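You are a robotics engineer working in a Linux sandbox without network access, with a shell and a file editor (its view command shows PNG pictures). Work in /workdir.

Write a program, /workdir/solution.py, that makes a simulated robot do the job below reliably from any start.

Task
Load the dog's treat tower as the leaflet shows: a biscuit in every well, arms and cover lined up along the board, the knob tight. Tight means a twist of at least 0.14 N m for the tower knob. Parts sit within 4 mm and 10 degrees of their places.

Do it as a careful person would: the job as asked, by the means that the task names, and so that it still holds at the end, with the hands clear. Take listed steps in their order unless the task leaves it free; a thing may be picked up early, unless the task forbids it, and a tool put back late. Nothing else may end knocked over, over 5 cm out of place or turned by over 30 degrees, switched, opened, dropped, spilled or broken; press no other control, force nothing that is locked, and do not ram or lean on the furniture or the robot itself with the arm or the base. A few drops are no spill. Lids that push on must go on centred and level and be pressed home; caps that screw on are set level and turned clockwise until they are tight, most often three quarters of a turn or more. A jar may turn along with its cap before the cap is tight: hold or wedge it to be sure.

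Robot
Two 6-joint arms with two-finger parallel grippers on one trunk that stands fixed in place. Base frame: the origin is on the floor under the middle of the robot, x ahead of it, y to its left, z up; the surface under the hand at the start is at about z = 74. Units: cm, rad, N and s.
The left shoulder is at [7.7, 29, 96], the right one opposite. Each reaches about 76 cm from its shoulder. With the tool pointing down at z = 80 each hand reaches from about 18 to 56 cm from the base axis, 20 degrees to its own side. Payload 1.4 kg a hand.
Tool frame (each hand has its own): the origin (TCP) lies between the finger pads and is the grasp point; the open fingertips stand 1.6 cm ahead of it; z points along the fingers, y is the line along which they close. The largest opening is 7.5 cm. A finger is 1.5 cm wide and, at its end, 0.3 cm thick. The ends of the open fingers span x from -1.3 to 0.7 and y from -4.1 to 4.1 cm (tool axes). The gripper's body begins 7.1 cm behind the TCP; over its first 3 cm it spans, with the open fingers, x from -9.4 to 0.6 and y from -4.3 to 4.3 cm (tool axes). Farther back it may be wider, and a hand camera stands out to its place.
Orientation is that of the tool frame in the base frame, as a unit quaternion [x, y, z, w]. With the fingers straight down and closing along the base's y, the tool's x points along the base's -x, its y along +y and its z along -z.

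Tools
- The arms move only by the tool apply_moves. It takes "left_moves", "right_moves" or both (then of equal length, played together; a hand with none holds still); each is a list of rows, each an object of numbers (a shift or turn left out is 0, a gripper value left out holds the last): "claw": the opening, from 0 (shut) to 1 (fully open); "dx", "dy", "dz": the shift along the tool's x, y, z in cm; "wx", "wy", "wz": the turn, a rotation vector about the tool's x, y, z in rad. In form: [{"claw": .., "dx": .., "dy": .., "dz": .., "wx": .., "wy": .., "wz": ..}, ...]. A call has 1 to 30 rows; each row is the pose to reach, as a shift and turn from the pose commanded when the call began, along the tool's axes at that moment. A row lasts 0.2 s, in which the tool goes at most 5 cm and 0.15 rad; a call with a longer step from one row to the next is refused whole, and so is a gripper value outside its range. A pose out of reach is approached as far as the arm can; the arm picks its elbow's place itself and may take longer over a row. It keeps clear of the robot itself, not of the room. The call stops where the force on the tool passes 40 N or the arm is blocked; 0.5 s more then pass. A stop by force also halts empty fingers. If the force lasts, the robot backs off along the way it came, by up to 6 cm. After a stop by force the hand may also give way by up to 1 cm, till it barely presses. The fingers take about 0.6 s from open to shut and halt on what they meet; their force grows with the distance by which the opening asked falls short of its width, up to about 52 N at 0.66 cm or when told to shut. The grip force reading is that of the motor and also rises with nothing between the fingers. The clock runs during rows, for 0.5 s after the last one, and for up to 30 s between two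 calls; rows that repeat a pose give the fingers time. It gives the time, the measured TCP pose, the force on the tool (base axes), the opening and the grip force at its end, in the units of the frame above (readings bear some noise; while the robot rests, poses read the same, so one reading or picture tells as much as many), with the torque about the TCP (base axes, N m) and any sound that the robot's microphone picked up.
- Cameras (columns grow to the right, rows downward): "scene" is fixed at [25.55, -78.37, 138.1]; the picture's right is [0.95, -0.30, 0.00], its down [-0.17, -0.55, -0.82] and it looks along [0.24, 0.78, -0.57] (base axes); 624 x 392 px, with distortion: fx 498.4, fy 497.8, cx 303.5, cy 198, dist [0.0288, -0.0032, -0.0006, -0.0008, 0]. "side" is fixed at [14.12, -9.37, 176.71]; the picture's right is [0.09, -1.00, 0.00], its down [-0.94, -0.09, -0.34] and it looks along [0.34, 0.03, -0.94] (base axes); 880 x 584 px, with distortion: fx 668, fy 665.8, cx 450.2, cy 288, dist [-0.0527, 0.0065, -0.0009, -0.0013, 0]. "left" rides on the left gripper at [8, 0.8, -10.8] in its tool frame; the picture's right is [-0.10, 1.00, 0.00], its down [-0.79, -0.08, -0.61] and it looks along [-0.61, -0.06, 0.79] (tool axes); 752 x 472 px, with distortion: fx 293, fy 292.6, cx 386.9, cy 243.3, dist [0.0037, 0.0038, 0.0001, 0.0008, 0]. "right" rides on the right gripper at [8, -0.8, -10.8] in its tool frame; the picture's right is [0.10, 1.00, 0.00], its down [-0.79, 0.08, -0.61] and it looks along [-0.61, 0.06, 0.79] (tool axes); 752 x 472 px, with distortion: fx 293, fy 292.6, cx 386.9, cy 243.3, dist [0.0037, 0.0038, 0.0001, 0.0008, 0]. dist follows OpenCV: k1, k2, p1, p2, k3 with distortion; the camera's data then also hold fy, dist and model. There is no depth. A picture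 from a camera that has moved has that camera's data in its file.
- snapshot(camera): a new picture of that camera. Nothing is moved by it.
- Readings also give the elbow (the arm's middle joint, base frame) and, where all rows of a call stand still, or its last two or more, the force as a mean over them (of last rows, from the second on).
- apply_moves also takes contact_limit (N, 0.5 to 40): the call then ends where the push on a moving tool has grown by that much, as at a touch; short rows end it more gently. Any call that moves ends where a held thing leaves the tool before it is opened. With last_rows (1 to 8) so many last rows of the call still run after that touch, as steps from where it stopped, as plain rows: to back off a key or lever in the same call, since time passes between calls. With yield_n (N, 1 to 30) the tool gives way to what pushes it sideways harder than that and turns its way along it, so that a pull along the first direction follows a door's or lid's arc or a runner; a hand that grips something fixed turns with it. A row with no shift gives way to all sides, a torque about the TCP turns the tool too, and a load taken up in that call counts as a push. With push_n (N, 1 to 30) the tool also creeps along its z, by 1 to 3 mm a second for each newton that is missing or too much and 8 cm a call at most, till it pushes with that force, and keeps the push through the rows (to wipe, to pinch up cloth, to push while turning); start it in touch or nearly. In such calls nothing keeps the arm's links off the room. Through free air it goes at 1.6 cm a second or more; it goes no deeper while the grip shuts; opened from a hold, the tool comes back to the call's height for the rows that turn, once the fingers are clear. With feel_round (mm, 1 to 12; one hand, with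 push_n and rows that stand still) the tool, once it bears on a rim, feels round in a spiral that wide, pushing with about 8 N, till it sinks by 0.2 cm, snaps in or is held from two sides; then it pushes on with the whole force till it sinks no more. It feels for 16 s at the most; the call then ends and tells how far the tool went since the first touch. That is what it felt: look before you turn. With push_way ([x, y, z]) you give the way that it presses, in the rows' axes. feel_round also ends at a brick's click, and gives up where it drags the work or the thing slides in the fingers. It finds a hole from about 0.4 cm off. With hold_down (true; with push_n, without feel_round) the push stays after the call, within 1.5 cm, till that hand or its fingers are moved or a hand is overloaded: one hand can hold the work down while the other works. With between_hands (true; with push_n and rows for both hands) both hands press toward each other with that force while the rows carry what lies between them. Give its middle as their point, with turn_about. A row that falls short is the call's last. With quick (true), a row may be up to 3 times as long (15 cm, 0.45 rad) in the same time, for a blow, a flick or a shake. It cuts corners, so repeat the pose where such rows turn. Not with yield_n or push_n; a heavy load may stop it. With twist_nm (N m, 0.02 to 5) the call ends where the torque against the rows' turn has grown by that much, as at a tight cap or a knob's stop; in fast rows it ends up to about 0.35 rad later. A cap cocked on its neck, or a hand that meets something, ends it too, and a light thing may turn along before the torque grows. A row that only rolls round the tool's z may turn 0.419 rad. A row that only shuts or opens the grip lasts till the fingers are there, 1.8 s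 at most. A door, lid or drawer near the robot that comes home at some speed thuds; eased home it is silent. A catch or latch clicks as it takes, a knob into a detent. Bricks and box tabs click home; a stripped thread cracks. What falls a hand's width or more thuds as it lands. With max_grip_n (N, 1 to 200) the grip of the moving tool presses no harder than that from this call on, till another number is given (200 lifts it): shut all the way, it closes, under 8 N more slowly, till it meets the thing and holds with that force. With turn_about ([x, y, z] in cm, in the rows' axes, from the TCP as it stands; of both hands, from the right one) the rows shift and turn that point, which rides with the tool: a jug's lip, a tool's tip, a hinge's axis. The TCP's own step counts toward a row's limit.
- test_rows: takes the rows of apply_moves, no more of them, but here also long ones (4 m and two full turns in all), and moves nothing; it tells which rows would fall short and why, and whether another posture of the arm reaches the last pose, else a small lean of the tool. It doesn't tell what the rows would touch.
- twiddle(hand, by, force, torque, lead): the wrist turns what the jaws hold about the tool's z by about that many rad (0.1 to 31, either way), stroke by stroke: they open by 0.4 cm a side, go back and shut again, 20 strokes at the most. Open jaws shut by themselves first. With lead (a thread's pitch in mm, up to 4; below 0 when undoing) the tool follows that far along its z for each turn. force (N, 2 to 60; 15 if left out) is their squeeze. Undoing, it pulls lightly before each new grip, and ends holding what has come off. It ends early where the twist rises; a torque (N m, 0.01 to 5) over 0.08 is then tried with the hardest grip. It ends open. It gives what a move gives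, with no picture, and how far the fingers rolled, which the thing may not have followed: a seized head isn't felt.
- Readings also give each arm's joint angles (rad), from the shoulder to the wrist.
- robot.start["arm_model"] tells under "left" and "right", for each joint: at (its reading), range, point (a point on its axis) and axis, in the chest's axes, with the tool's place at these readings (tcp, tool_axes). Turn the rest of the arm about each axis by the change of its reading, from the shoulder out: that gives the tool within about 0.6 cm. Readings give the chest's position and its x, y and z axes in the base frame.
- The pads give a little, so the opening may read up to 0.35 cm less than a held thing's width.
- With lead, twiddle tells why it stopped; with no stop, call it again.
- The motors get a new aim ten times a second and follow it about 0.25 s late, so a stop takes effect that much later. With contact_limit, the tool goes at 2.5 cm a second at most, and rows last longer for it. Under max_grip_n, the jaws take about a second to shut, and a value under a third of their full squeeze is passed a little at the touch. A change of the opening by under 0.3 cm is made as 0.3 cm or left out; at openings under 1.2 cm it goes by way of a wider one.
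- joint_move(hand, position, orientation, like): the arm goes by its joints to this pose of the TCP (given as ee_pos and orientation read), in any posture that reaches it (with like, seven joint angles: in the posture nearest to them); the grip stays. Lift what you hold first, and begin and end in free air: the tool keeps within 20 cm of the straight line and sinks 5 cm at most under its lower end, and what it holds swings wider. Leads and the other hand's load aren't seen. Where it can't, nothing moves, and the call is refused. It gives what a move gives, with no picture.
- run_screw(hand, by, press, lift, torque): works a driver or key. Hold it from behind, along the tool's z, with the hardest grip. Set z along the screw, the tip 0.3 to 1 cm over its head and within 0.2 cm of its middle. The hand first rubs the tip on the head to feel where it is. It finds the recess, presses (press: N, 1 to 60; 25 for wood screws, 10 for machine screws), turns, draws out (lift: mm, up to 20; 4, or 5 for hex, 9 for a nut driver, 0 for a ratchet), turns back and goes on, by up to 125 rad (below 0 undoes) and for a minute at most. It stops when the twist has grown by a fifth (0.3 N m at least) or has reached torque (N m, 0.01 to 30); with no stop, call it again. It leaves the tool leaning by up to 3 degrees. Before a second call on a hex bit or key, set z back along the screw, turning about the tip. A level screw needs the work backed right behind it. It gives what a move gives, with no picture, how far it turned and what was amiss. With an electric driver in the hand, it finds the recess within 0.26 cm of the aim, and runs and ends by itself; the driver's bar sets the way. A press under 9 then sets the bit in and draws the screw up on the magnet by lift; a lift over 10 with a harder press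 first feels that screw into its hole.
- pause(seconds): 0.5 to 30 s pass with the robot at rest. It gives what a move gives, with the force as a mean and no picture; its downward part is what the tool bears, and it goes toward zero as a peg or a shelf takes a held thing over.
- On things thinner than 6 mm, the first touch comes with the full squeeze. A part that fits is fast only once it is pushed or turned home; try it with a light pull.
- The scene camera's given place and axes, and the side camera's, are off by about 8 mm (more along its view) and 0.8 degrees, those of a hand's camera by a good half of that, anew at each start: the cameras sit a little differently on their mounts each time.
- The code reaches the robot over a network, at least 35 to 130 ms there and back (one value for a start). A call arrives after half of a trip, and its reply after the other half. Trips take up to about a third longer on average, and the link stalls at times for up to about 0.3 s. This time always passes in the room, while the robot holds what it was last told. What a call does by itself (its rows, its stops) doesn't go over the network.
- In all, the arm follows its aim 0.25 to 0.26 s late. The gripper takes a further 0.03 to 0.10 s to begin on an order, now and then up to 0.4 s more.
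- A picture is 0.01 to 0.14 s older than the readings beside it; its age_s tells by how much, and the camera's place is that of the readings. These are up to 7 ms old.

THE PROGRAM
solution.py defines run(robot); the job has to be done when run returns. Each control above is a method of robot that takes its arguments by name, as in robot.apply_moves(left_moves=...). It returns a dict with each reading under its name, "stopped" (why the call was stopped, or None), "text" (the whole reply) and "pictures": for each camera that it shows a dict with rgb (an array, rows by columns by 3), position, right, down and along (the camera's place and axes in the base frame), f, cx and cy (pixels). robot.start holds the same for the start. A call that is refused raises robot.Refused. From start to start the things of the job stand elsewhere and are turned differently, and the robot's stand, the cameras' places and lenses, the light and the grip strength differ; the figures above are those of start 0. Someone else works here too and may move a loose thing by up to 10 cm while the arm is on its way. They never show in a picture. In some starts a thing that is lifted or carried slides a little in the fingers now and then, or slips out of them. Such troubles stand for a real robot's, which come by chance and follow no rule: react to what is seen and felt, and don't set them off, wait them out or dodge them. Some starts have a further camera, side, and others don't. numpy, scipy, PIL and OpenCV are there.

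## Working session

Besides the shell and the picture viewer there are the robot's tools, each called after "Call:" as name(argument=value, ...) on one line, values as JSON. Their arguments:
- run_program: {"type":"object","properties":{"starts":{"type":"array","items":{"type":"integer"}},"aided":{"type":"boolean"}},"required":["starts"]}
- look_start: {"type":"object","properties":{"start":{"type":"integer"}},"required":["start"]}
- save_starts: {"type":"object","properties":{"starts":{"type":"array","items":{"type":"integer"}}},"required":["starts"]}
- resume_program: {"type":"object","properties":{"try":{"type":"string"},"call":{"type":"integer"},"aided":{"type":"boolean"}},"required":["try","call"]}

Start 0 reads:
time: 0.0
left_ee_pos: [30.26, 14.48, 96.63]
left_orientation: [0.008, 1.0, 0.002, 0.006]
left_wrist_force: [0.4, 0.5, -0.5]
left_wrist_torque: [0.01, 0.03, 0.01]
left_finger_gap: 7.5
left_grip_force: 0.1
left_joint angles: [0.504, 0.199, 0.0, 1.658, 1.276, 1.581, 0.489]
left_elbow: [12.31, 26.5, 121.91]
right_ee_pos: [29.79, -14.9, 98.81]
right_orientation: [-0.005, 1.0, 0.008, -0.003]
right_wrist_force: [1.0, 0.7, 0.2]
right_wrist_torque: [0.02, 0.01, -0.02]
right_finger_gap: 7.5
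right_grip_force: 0.1
right_joint angles: [0.485, 0.18, 0.0, 1.597, 1.361, 1.555, 0.475]
right_elbow: [12.01, -26.89, 121.99]
chest position: [0.01, 0.0, 95.99]
chest axes: [[1.0, 0.0, 0.0], [0.0, 1.0, 0.0], [0.0, 0.0, 1.0]]
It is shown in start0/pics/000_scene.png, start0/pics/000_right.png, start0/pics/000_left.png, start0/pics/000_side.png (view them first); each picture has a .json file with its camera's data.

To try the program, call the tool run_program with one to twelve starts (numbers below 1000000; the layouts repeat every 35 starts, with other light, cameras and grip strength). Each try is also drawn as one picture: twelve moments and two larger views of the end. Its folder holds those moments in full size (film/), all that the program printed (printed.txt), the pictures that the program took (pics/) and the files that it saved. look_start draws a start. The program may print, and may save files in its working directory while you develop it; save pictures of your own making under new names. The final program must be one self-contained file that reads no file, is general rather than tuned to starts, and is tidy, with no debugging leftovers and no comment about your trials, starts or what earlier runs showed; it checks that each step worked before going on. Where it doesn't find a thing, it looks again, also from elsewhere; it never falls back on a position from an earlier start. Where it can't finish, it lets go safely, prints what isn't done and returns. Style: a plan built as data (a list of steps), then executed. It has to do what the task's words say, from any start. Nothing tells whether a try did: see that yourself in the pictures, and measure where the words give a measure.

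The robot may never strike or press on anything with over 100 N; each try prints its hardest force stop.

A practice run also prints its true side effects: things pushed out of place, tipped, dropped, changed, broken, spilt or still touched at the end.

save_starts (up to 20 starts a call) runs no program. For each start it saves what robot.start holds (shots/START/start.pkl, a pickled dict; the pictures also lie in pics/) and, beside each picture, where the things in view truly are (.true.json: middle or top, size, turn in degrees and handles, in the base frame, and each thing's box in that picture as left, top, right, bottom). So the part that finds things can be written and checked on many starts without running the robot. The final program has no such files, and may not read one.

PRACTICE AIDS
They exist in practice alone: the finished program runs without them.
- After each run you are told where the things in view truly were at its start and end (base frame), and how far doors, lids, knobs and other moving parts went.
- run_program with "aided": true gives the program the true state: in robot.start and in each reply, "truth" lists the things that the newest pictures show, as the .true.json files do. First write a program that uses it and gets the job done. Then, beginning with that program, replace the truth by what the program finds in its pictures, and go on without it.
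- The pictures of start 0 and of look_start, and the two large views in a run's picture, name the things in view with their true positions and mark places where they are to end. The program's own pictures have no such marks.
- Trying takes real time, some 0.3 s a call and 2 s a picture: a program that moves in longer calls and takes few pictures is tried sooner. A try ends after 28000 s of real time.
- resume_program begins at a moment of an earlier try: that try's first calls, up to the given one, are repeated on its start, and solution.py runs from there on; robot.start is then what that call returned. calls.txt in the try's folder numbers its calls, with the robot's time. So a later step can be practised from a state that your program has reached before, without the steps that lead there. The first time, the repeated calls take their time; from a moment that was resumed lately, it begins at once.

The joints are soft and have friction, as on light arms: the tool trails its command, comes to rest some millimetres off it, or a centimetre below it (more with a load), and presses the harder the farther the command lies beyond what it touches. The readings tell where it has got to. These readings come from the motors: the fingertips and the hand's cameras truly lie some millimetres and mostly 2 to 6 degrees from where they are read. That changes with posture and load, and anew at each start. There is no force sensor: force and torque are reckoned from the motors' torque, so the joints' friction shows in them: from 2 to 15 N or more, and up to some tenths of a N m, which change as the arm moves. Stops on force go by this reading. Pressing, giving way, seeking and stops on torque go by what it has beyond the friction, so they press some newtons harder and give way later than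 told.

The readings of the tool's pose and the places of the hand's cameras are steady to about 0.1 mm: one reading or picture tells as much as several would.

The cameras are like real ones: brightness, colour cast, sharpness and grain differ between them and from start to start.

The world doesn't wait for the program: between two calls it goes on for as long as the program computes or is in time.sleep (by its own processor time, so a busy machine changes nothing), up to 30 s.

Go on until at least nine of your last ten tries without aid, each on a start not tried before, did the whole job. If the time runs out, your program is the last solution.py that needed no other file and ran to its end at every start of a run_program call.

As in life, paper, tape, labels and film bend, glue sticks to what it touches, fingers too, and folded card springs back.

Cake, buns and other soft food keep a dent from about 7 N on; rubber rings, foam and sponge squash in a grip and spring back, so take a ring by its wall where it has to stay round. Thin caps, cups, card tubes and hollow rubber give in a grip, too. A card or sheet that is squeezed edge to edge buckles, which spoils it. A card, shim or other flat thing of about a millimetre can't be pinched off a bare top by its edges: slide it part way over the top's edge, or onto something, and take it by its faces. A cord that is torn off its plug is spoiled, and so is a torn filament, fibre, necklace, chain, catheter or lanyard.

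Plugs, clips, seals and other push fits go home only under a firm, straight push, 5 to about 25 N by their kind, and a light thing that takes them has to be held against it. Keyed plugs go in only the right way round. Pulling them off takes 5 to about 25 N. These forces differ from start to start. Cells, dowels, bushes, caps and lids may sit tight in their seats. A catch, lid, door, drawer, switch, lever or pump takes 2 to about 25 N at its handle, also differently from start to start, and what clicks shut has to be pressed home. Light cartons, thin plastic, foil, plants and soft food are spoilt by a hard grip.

```bash
cd /workdir; ls -laR . | head -50; cat start0/pics/*.json | head -200; nproc; python3 -c "import numpy, scipy, cv2, PIL; print(numpy.__version__, scipy.__version__, cv2.__version__)"
```

```text
.:
total 16
drwxr-xr-x  4 agent agent 4096 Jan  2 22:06 .
drwxr-xr-x 22 root  root  4096 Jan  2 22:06 ..
drwxr-xr-x  2 agent agent 4096 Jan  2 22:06 pics
drwxr-xr-x  3 agent agent 4096 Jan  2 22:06 start0

./pics:
total 8
drwxr-xr-x 2 agent agent 4096 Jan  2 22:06 .
drwxr-xr-x 4 agent agent 4096 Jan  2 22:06 ..

./start0:
total 12
drwxr-xr-x 3 agent agent 4096 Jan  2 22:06 .
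drwxr-xr-x 4 agent agent 4096 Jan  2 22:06 ..
drwxr-xr-x 2 agent agent 4096 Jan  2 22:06 pics

./start0/pics:
total 1884
drwxr-xr-x 2 agent agent   4096 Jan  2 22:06 .
drwxr-xr-x 3 agent agent   4096 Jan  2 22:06 ..
-rw-r--r-- 1 agent agent    273 Jan  1  1970 000_left.json
-rw-r--r-- 1 agent agent 375466 Jan  1  1970 000_left.png
-rw-r--r-- 1 agent agent    273 Jan  1  1970 000_right.json
-rw-r--r-- 1 agent agent 379228 Jan  1  1970 000_right.png
-rw-r--r-- 1 agent agent    276 Jan  1  1970 000_scene.json
-rw-r--r-- 1 agent agent 340783 Jan  1  1970 000_scene.png
-rw-r--r-- 1 agent agent    275 Jan  1  1970 000_side.json
-rw-r--r-- 1 agent agent 802663 Jan  1  1970 000_side.png
{"position": [22.11, 15.28, 107.24], "right": [0.1135, 0.9935, 0.005], "down": [0.7798, -0.0921, 0.6192], "along": [0.6157, -0.0664, -0.7853], "f": 293.0, "cx": 386.9, "cy": 243.3, "fy": 292.6, "dist": [0.0037, 0.0038, 0.0001, 0.0008, 0], "model": "radial", "age_s": 0.085}{"position": [21.88, -15.85, 109.58], "right": [-0.1079, 0.994, 0.0151], "down": [0.7918, 0.0768, 0.6059], "along": [0.6012, 0.0773, -0.7954], "f": 293.0, "cx": 386.9, "cy": 243.3, "fy": 292.6, "dist": [0.0037, 0.0038, 0.0001, 0.0008, 0], "model": "radial", "age_s": 0.083}{"position": [25.55, -78.37, 138.1], "right": [0.9546, -0.2979, 0.0], "down": [-0.1713, -0.5488, -0.8182], "along": [0.2437, 0.7811, -0.5749], "f": 498.4, "cx": 303.5, "cy": 198.0, "fy": 497.8, "dist": [0.0288, -0.0032, -0.0006, -0.0008, 0], "model": "radial", "age_s": 0.084}{"position": [14.12, -9.37, 176.71], "right": [0.0917, -0.9958, 0.0], "down": [-0.9373, -0.0863, -0.3377], "along": [0.3362, 0.031, -0.9413], "f": 668.0, "cx": 450.2, "cy": 288.0, "fy": 665.8, "dist": [-0.0527, 0.0065, -0.0009, -0.0013, 0], "model": "radial", "age_s": 0.105}2
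2.3.5 1.16.1 4.12.0
```

View /workdir/start0/pics/000_scene.png

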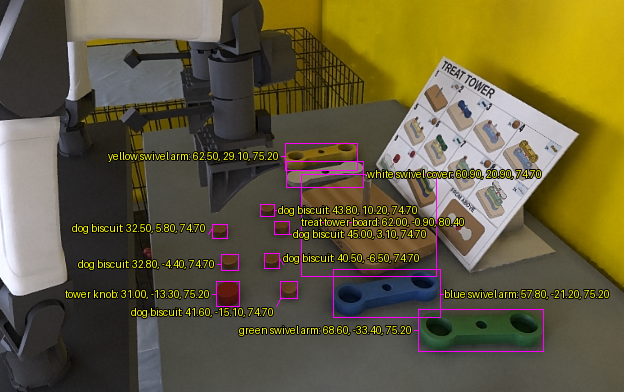

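View /workdir/start0/pics/000_side.png

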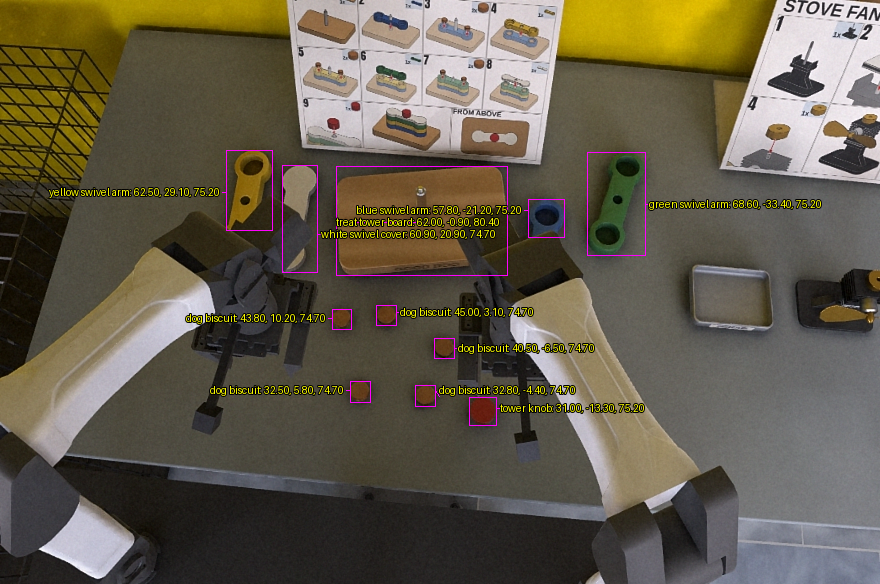

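View /workdir/start0/pics/000_left.png

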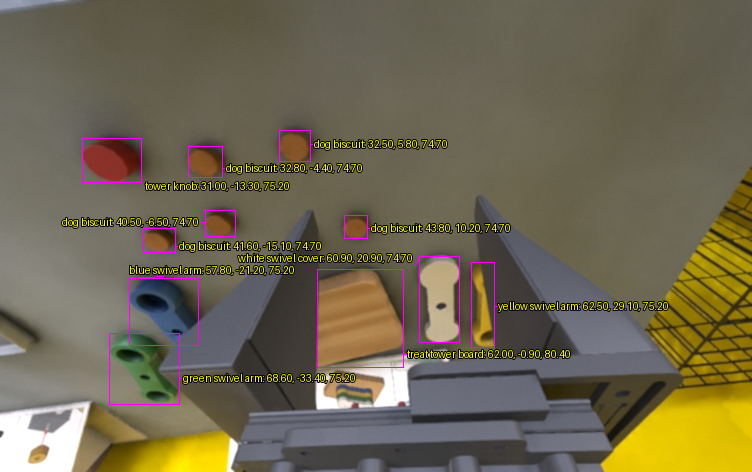

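View /workdir/start0/pics/000_right.png

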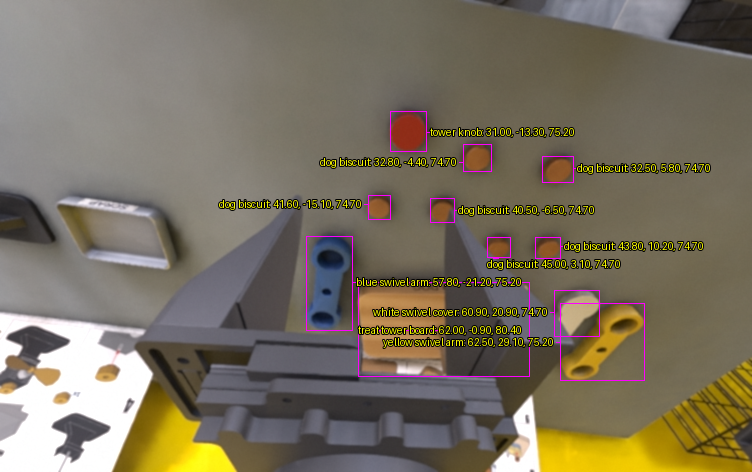

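Call:
save_starts(starts=[0,1,2,3,4,5,6,7,8,9,10,11,12,13,14,15,16,17,18,19])

```text
shots/0: start.pkl, pics/000_scene.true.json, pics/000_right.true.json, pics/000_left.true.json, pics/000_side.true.json
shots/1: start.pkl, pics/000_scene.true.json, pics/000_right.true.json, pics/000_left.true.json, pics/000_side.true.json
shots/2: start.pkl, pics/000_scene.true.json, pics/000_right.true.json, pics/000_left.true.json, pics/000_side.true.json
shots/3: start.pkl, pics/000_scene.true.json, pics/000_right.true.json, pics/000_left.true.json, pics/000_side.true.json
shots/4: start.pkl, pics/000_scene.true.json, pics/000_right.true.json, pics/000_left.true.json, pics/000_side.true.json
shots/5: start.pkl, pics/000_scene.true.json, pics/000_right.true.json, pics/000_left.true.json, pics/000_side.true.json
shots/6: start.pkl, pics/000_scene.true.json, pics/000_right.true.json, pics/000_left.true.json, pics/000_side.true.json
shots/7: start.pkl, pics/000_scene.true.json, pics/000_right.true.json, pics/000_left.true.json, pics/000_side.true.json
shots/8: start.pkl, pics/000_scene.true.json, pics/000_right.true.json, pics/000_left.true.json, pics/000_side.true.json
shots/9: start.pkl, pics/000_scene.true.json, pics/000_right.true.json, pics/000_left.true.json, pics/000_side.true.json
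shots/10: start.pkl, pics/000_scene.true.json, pics/000_right.true.json, pics/000_left.true.json, pics/000_side.true.json
shots/11: start.pkl, pics/000_scene.true.json, pics/000_right.true.json, pics/000_left.true.json, pics/000_side.true.json
shots/12: start.pkl, pics/000_scene.true.json, pics/000_right.true.json, pics/000_left.true.json, pics/000_side.true.json
shots/13: start.pkl, pics/000_scene.true.json, pics/000_right.true.json, pics/000_left.true.json, pics/000_side.true.json
shots/14: start.pkl, pics/000_scene.true.json, pics/000_right.true.json, pics/000_left.true.json, pics/000_side.true.json
shots/15: start.pkl, pics/000_scene.true.json, pics/000_right.true.json, pics/000_left.true.json, pics/000_side.true.json
shots/16: start.pkl, pics/000_scene.true.json, pics/000_right.true.json, pics/000_left.true.json, pics/000_side.true.json
shots/17: start.pkl, pics/000_scene.true.json, pics/000_right.true.json, pics/000_left.true.json, pics/000_side.true.json
shots/18: start.pkl, pics/000_scene.true.json, pics/000_right.true.json, pics/000_left.true.json, pics/000_side.true.json
shots/19: start.pkl, pics/000_scene.true.json, pics/000_right.true.json, pics/000_left.true.json, pics/000_side.true.json
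```

Call:
look_start(start=1)

```text
time: 0.0
left_ee_pos: [29.64, 15.34, 100.32]
left_orientation: [0.004, 1.0, -0.008, -0.004]
left_wrist_force: [0.1, 0.1, -0.9]
left_wrist_torque: [0.0, 0.02, 0.06]
left_finger_gap: 7.5
left_grip_force: 0.1
left_joint angles: [0.475, 0.173, 0.0, 1.546, 1.422, 1.553, 0.468]
left_elbow: [11.81, 27.01, 122.0]
right_ee_pos: [31.69, -10.22, 96.53]
right_orientation: [-0.01, 1.0, -0.003, 0.001]
right_wrist_force: [0.2, -0.1, -0.4]
right_wrist_torque: [0.0, 0.0, -0.02]
right_finger_gap: 7.5
right_grip_force: 0.0
right_joint angles: [0.586, 0.342, 0.0, 1.482, 1.319, 1.576, 0.567]
right_elbow: [15.01, -24.0, 120.91]
chest position: [0.02, 0.0, 96.01]
chest axes: [[1.0, 0.0, 0.0], [0.0, 1.0, 0.0], [0.0, 0.0, 1.0]]
pictures: runs/002_start1/pics/000_scene.png, runs/002_start1/pics/000_right.png, runs/002_start1/pics/000_left.png, runs/002_start1/pics/000_side.png
```

```bash
cd /workdir; ls . shots shots/0 shots/0/pics runs runs/*; cat shots/0/pics/000_side.true.json; python3 -c "
import pickle
s=pickle.load(open('shots/0/start.pkl','rb'))
for k,v in s.items():
    if k=='pictures':
        for c,p in v.items(): print(c,{a:(b if a!='rgb' else b.shape) for a,b in p.items()})
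    else: print(k,repr(v))
"
```

```text
.:
pics
runs
shots
start0

runs:
002_start1

runs/002_start1:
pics

shots:
0
1
10
11
12
13
14
15
16
17
18
19
2
3
4
5
6
7
8
9

shots/0:
pics
start.pkl

shots/0/pics:
000_left.json
000_left.png
000_left.true.json
000_right.json
000_right.png
000_right.true.json
000_scene.json
000_scene.png
000_scene.true.json
000_side.json
000_side.png
000_side.true.json
{"time_s": 0.0, "things": [{"name": "treat tower board", "centre": [62.0, -0.9, 80.4], "size": [28.0, 17.0, 12.9], "yaw": -79.0, "tilt": 0, "foot_top_z": [74.0, 86.9], "box": [336, 166, 507, 275]}, {"name": "blue swivel arm", "centre": [57.8, -21.2, 75.2], "size": [19.5, 5.8, 2.4], "yaw": -3.0, "tilt": 0, "foot_top_z": [74.0, 76.4], "box": [528, 199, 564, 237]}, {"name": "dog biscuit", "centre": [32.5, 5.8, 74.7], "size": [3.0, 3.0, 1.5], "yaw": -61.0, "tilt": 0, "foot_top_z": [74.0, 75.5], "box": [350, 381, 370, 402]}, {"name": "dog biscuit", "centre": [43.8, 10.2, 74.7], "size": [3.0, 3.0, 1.5], "yaw": 168.0, "tilt": 0, "foot_top_z": [74.0, 75.5], "box": [332, 309, 351, 329]}, {"name": "yellow swivel arm", "centre": [62.5, 29.1, 75.2], "size": [19.5, 5.8, 2.4], "yaw": 2.0, "tilt": 0, "foot_top_z": [74.0, 76.4], "box": [226, 150, 272, 230]}, {"name": "dog biscuit", "centre": [32.8, -4.4, 74.7], "size": [3.0, 3.0, 1.5], "yaw": 62.0, "tilt": 0, "foot_top_z": [74.0, 75.5], "box": [415, 385, 435, 406]}, {"name": "dog biscuit", "centre": [45.0, 3.1, 74.7], "size": [3.0, 3.0, 1.5], "yaw": 107.0, "tilt": 0, "foot_top_z": [74.0, 75.5], "box": [376, 305, 396, 325]}, {"name": "green swivel arm", "centre": [68.6, -33.4, 75.2], "size": [19.5, 5.8, 2.4], "yaw": 166.0, "tilt": 0, "foot_top_z": [74.0, 76.4], "box": [587, 152, 645, 255]}, {"name": "dog biscuit", "centre": [41.6, -15.1, 74.7], "size":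 [3.0, 3.0, 1.5], "yaw": 24.0, "tilt": 0, "foot_top_z": [74.0, 75.5]}, {"name": "dog biscuit", "centre": [40.5, -6.5, 74.7], "size": [3.0, 3.0, 1.5], "yaw": 153.0, "tilt": 0, "foot_top_z": [74.0, 75.5], "box": [434, 338, 454, 358]}, {"name": "white swivel cover", "centre": [60.9, 20.9, 74.7], "size": [19.5, 5.8, 1.4], "yaw": 1.0, "tilt": 0, "foot_top_z": [74.0, 75.4], "box": [282, 165, 317, 272]}, {"name": "tower knob", "centre": [31.0, -13.3, 75.2], "size": [3.9, 3.9, 2.4], "yaw": -70.0, "tilt": 0, "foot_top_z": [74.0, 76.4], "box": [469, 397, 496, 425]}]}stopped None
text 'time: 0.0\nleft_ee_pos: [30.26, 14.48, 96.63]\nleft_orientation: [0.008, 1.0, 0.002, 0.006]\nleft_wrist_force: [0.4, 0.5, -0.5]\nleft_wrist_torque: [0.01, 0.03, 0.01]\nleft_finger_gap: 7.5\nleft_grip_force: 0.1\nleft_joint angles: [0.504, 0.199, 0.0, 1.658, 1.276, 1.581, 0.489]\nleft_elbow: [12.31, 26.5, 121.91]\nright_ee_pos: [29.79, -14.9, 98.81]\nright_orientation: [-0.005, 1.0, 0.008, -0.003]\nright_wrist_force: [1.0, 0.7, 0.2]\nright_wrist_torque: [0.02, 0.01, -0.02]\nright_finger_gap: 7.5\nright_grip_force: 0.1\nright_joint angles: [0.485, 0.18, 0.0, 1.597, 1.361, 1.555, 0.475]\nright_elbow: [12.01, -26.89, 121.99]\nchest position: [0.01, 0.0, 95.99]\nchest axes: [[1.0, 0.0, 0.0], [0.0, 1.0, 0.0], [0.0, 0.0, 1.0]]'
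time 0.0
left_ee_pos [30.26, 14.48, 96.63]
left_orientation [0.008, 1.0, 0.002, 0.006]
left_wrist_force [0.4, 0.5, -0.5]
left_wrist_torque [0.01, 0.03, 0.01]
left_finger_gap 7.5
left_grip_force 0.1
left_joint angles [0.504, 0.199, 0.0, 1.658, 1.276, 1.581, 0.489]
left_elbow [12.31, 26.5, 121.91]
right_ee_pos [29.79, -14.9, 98.81]
right_orientation [-0.005, 1.0, 0.008, -0.003]
right_wrist_force [1.0, 0.7, 0.2]
right_wrist_torque [0.02, 0.01, -0.02]
right_finger_gap 7.5
right_grip_force 0.1
right_joint angles [0.485, 0.18, 0.0, 1.597, 1.361, 1.555, 0.475]
right_elbow [12.01, -26.89, 121.99]
chest position [0.01, 0.0, 95.99]
chest axes [[1.0, 0.0, 0.0], [0.0, 1.0, 0.0], [0.0, 0.0, 1.0]]
scene {'position': array([ 25.55, -78.37, 138.1 ]), 'right': array([ 0.9546, -0.2979,  0.    ]), 'down': array([-0.1713, -0.5488, -0.8182]), 'along': array([ 0.2437,  0.7811, -0.5749]), 'f': 498.4, 'cx': 303.5, 'cy': 198.0, 'fy': 497.8, 'dist': array([ 0.0288, -0.0032, -0.0006, -0.0008,  0.    ]), 'model': 'radial', 'age_s': 0.084, 'rgb': (392, 624, 3)}
right {'position': array([ 21.88, -15.85, 109.58]), 'right': array([-0.1079,  0.994 ,  0.0151]), 'down': array([0.7918, 0.0768, 0.6059]), 'along': array([ 0.6012,  0.0773, -0.7954]), 'f': 293.0, 'cx': 386.9, 'cy': 243.3, 'fy': 292.6, 'dist': array([0.0037, 0.0038, 0.0001, 0.0008, 0.    ]), 'model': 'radial', 'age_s': 0.083, 'rgb': (472, 752, 3)}
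left {'position': array([ 22.11,  15.28, 107.24]), 'right': array([0.1135, 0.9935, 0.005 ]), 'down': array([ 0.7798, -0.0921,  0.6192]), 'along': array([ 0.6157, -0.0664, -0.7853]), 'f': 293.0, 'cx': 386.9, 'cy': 243.3, 'fy': 292.6, 'dist': array([0.0037, 0.0038, 0.0001, 0.0008, 0.    ]), 'model': 'radial', 'age_s': 0.085, 'rgb': (472, 752, 3)}
side {'position': array([ 14.12,  -9.37, 176.71]), 'right': array([ 0.0917, -0.9958,  0.    ]), 'down': array([-0.9373, -0.0863, -0.3377]), 'along': array([ 0.3362,  0.031 , -0.9413]), 'f': 668.0, 'cx': 450.2, 'cy': 288.0, 'fy': 665.8, 'dist': array([-0.0527,  0.0065, -0.0009, -0.0013,  0.    ]), 'model': 'radial', 'age_s': 0.105, 'rgb': (584, 880, 3)}
arm_model {'left': {'at': [0.5044, 0.19862, 0.00017, 1.65894, 1.27549, 1.58109, 0.48817], 'range': [[-2.58309, 3.01942], [-1.53589, 2.05949], [0.0, 0.0], [0.03491, 3.05433], [-1.53589, 1.53589], [0.03491, 3.10669], [-2.05949, 2.05949]], 'point': [[6.0, 30.0, -4.09], [7.75, 29.03, 0.0], [7.75, 29.03, 0.0], [12.31, 26.51, 25.88], [34.37, 14.34, 24.71], [37.88, 12.4, 17.34], [34.47, 14.33, 13.78]], 'axis': [[0.0, 0.0, -1.0], [0.4832, 0.8755, 0.0], [0.0, 0.0, 0.0], [0.4832, 0.8755, 0.0], [0.4832, 0.8755, 0.0], [0.8755, -0.4832, 0.0087], [-0.0126, -0.0048, 0.9999]], 'slides': [False, False, False, False, False, False, False], 'tcp': [30.24, 14.46, 0.63], 'tool_axes': [[-0.9998, 0.0161, -0.0125], [0.0161, 0.9999, 0.005], [0.0126, 0.0048, -0.9999]]}, 'right': {'at': [0.48468, 0.18064, 0.0, 1.5975, 1.36223, 1.55456, 0.47403], 'range': [[-2.58309, 3.01942], [-1.53589, 2.05949], [0.0, 0.0], [0.03491, 3.05433], [-1.53589, 1.53589], [0.03491, 3.10669], [-2.05949, 2.05949]], 'point': [[6.0, -30.0, -4.09], [7.77, -29.07, 0.0], [7.77, -29.07, 0.0], [11.96, -26.86, 25.97], [34.27, -15.11, 26.8], [37.78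, -13.27, 19.41], [34.26, -15.05, 15.87]], 'axis': [[0.0, 0.0, 1.0], [-0.466, 0.8848, 0.0], [0.0, 0.0, 0.0], [-0.466, 0.8848, 0.0], [-0.466, 0.8848, 0.0], [-0.8848, -0.466, -0.0013], [-0.0064, 0.015, -0.9999]], 'slides': [False, False, False, False, False, False, False], 'tcp': [29.78, -14.91, 2.8], 'tool_axes': [[-0.9999, -0.0108, 0.0062], [-0.0107, 0.9998, 0.0151], [-0.0064, 0.015, -0.9999]]}}
```

Call:
save_starts(starts=[20,21,22,23,24,25,26,27,28,29,30,31,32,33,34])

```text
shots/20: start.pkl, pics/000_scene.true.json, pics/000_right.true.json, pics/000_left.true.json, pics/000_side.true.json
shots/21: start.pkl, pics/000_scene.true.json, pics/000_right.true.json, pics/000_left.true.json, pics/000_side.true.json
shots/22: start.pkl, pics/000_scene.true.json, pics/000_right.true.json, pics/000_left.true.json, pics/000_side.true.json
shots/23: start.pkl, pics/000_scene.true.json, pics/000_right.true.json, pics/000_left.true.json, pics/000_side.true.json
shots/24: start.pkl, pics/000_scene.true.json, pics/000_right.true.json, pics/000_left.true.json, pics/000_side.true.json
shots/25: start.pkl, pics/000_scene.true.json, pics/000_right.true.json, pics/000_left.true.json, pics/000_side.true.json
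shots/26: start.pkl, pics/000_scene.true.json, pics/000_right.true.json, pics/000_left.true.json, pics/000_side.true.json
shots/27: start.pkl, pics/000_scene.true.json, pics/000_right.true.json, pics/000_left.true.json, pics/000_side.true.json
shots/28: start.pkl, pics/000_scene.true.json, pics/000_right.true.json, pics/000_left.true.json, pics/000_side.true.json
shots/29: start.pkl, pics/000_scene.true.json, pics/000_right.true.json, pics/000_left.true.json, pics/000_side.true.json
shots/30: start.pkl, pics/000_scene.true.json, pics/000_right.true.json, pics/000_left.true.json, pics/000_side.true.json
shots/31: start.pkl, pics/000_scene.true.json, pics/000_right.true.json, pics/000_left.true.json, pics/000_side.true.json
shots/32: start.pkl, pics/000_scene.true.json, pics/000_right.true.json, pics/000_left.true.json, pics/000_side.true.json
shots/33: start.pkl, pics/000_scene.true.json, pics/000_right.true.json, pics/000_left.true.json, pics/000_side.true.json
shots/34: start.pkl, pics/000_scene.true.json, pics/000_right.true.json, pics/000_left.true.json, pics/000_side.true.json
```

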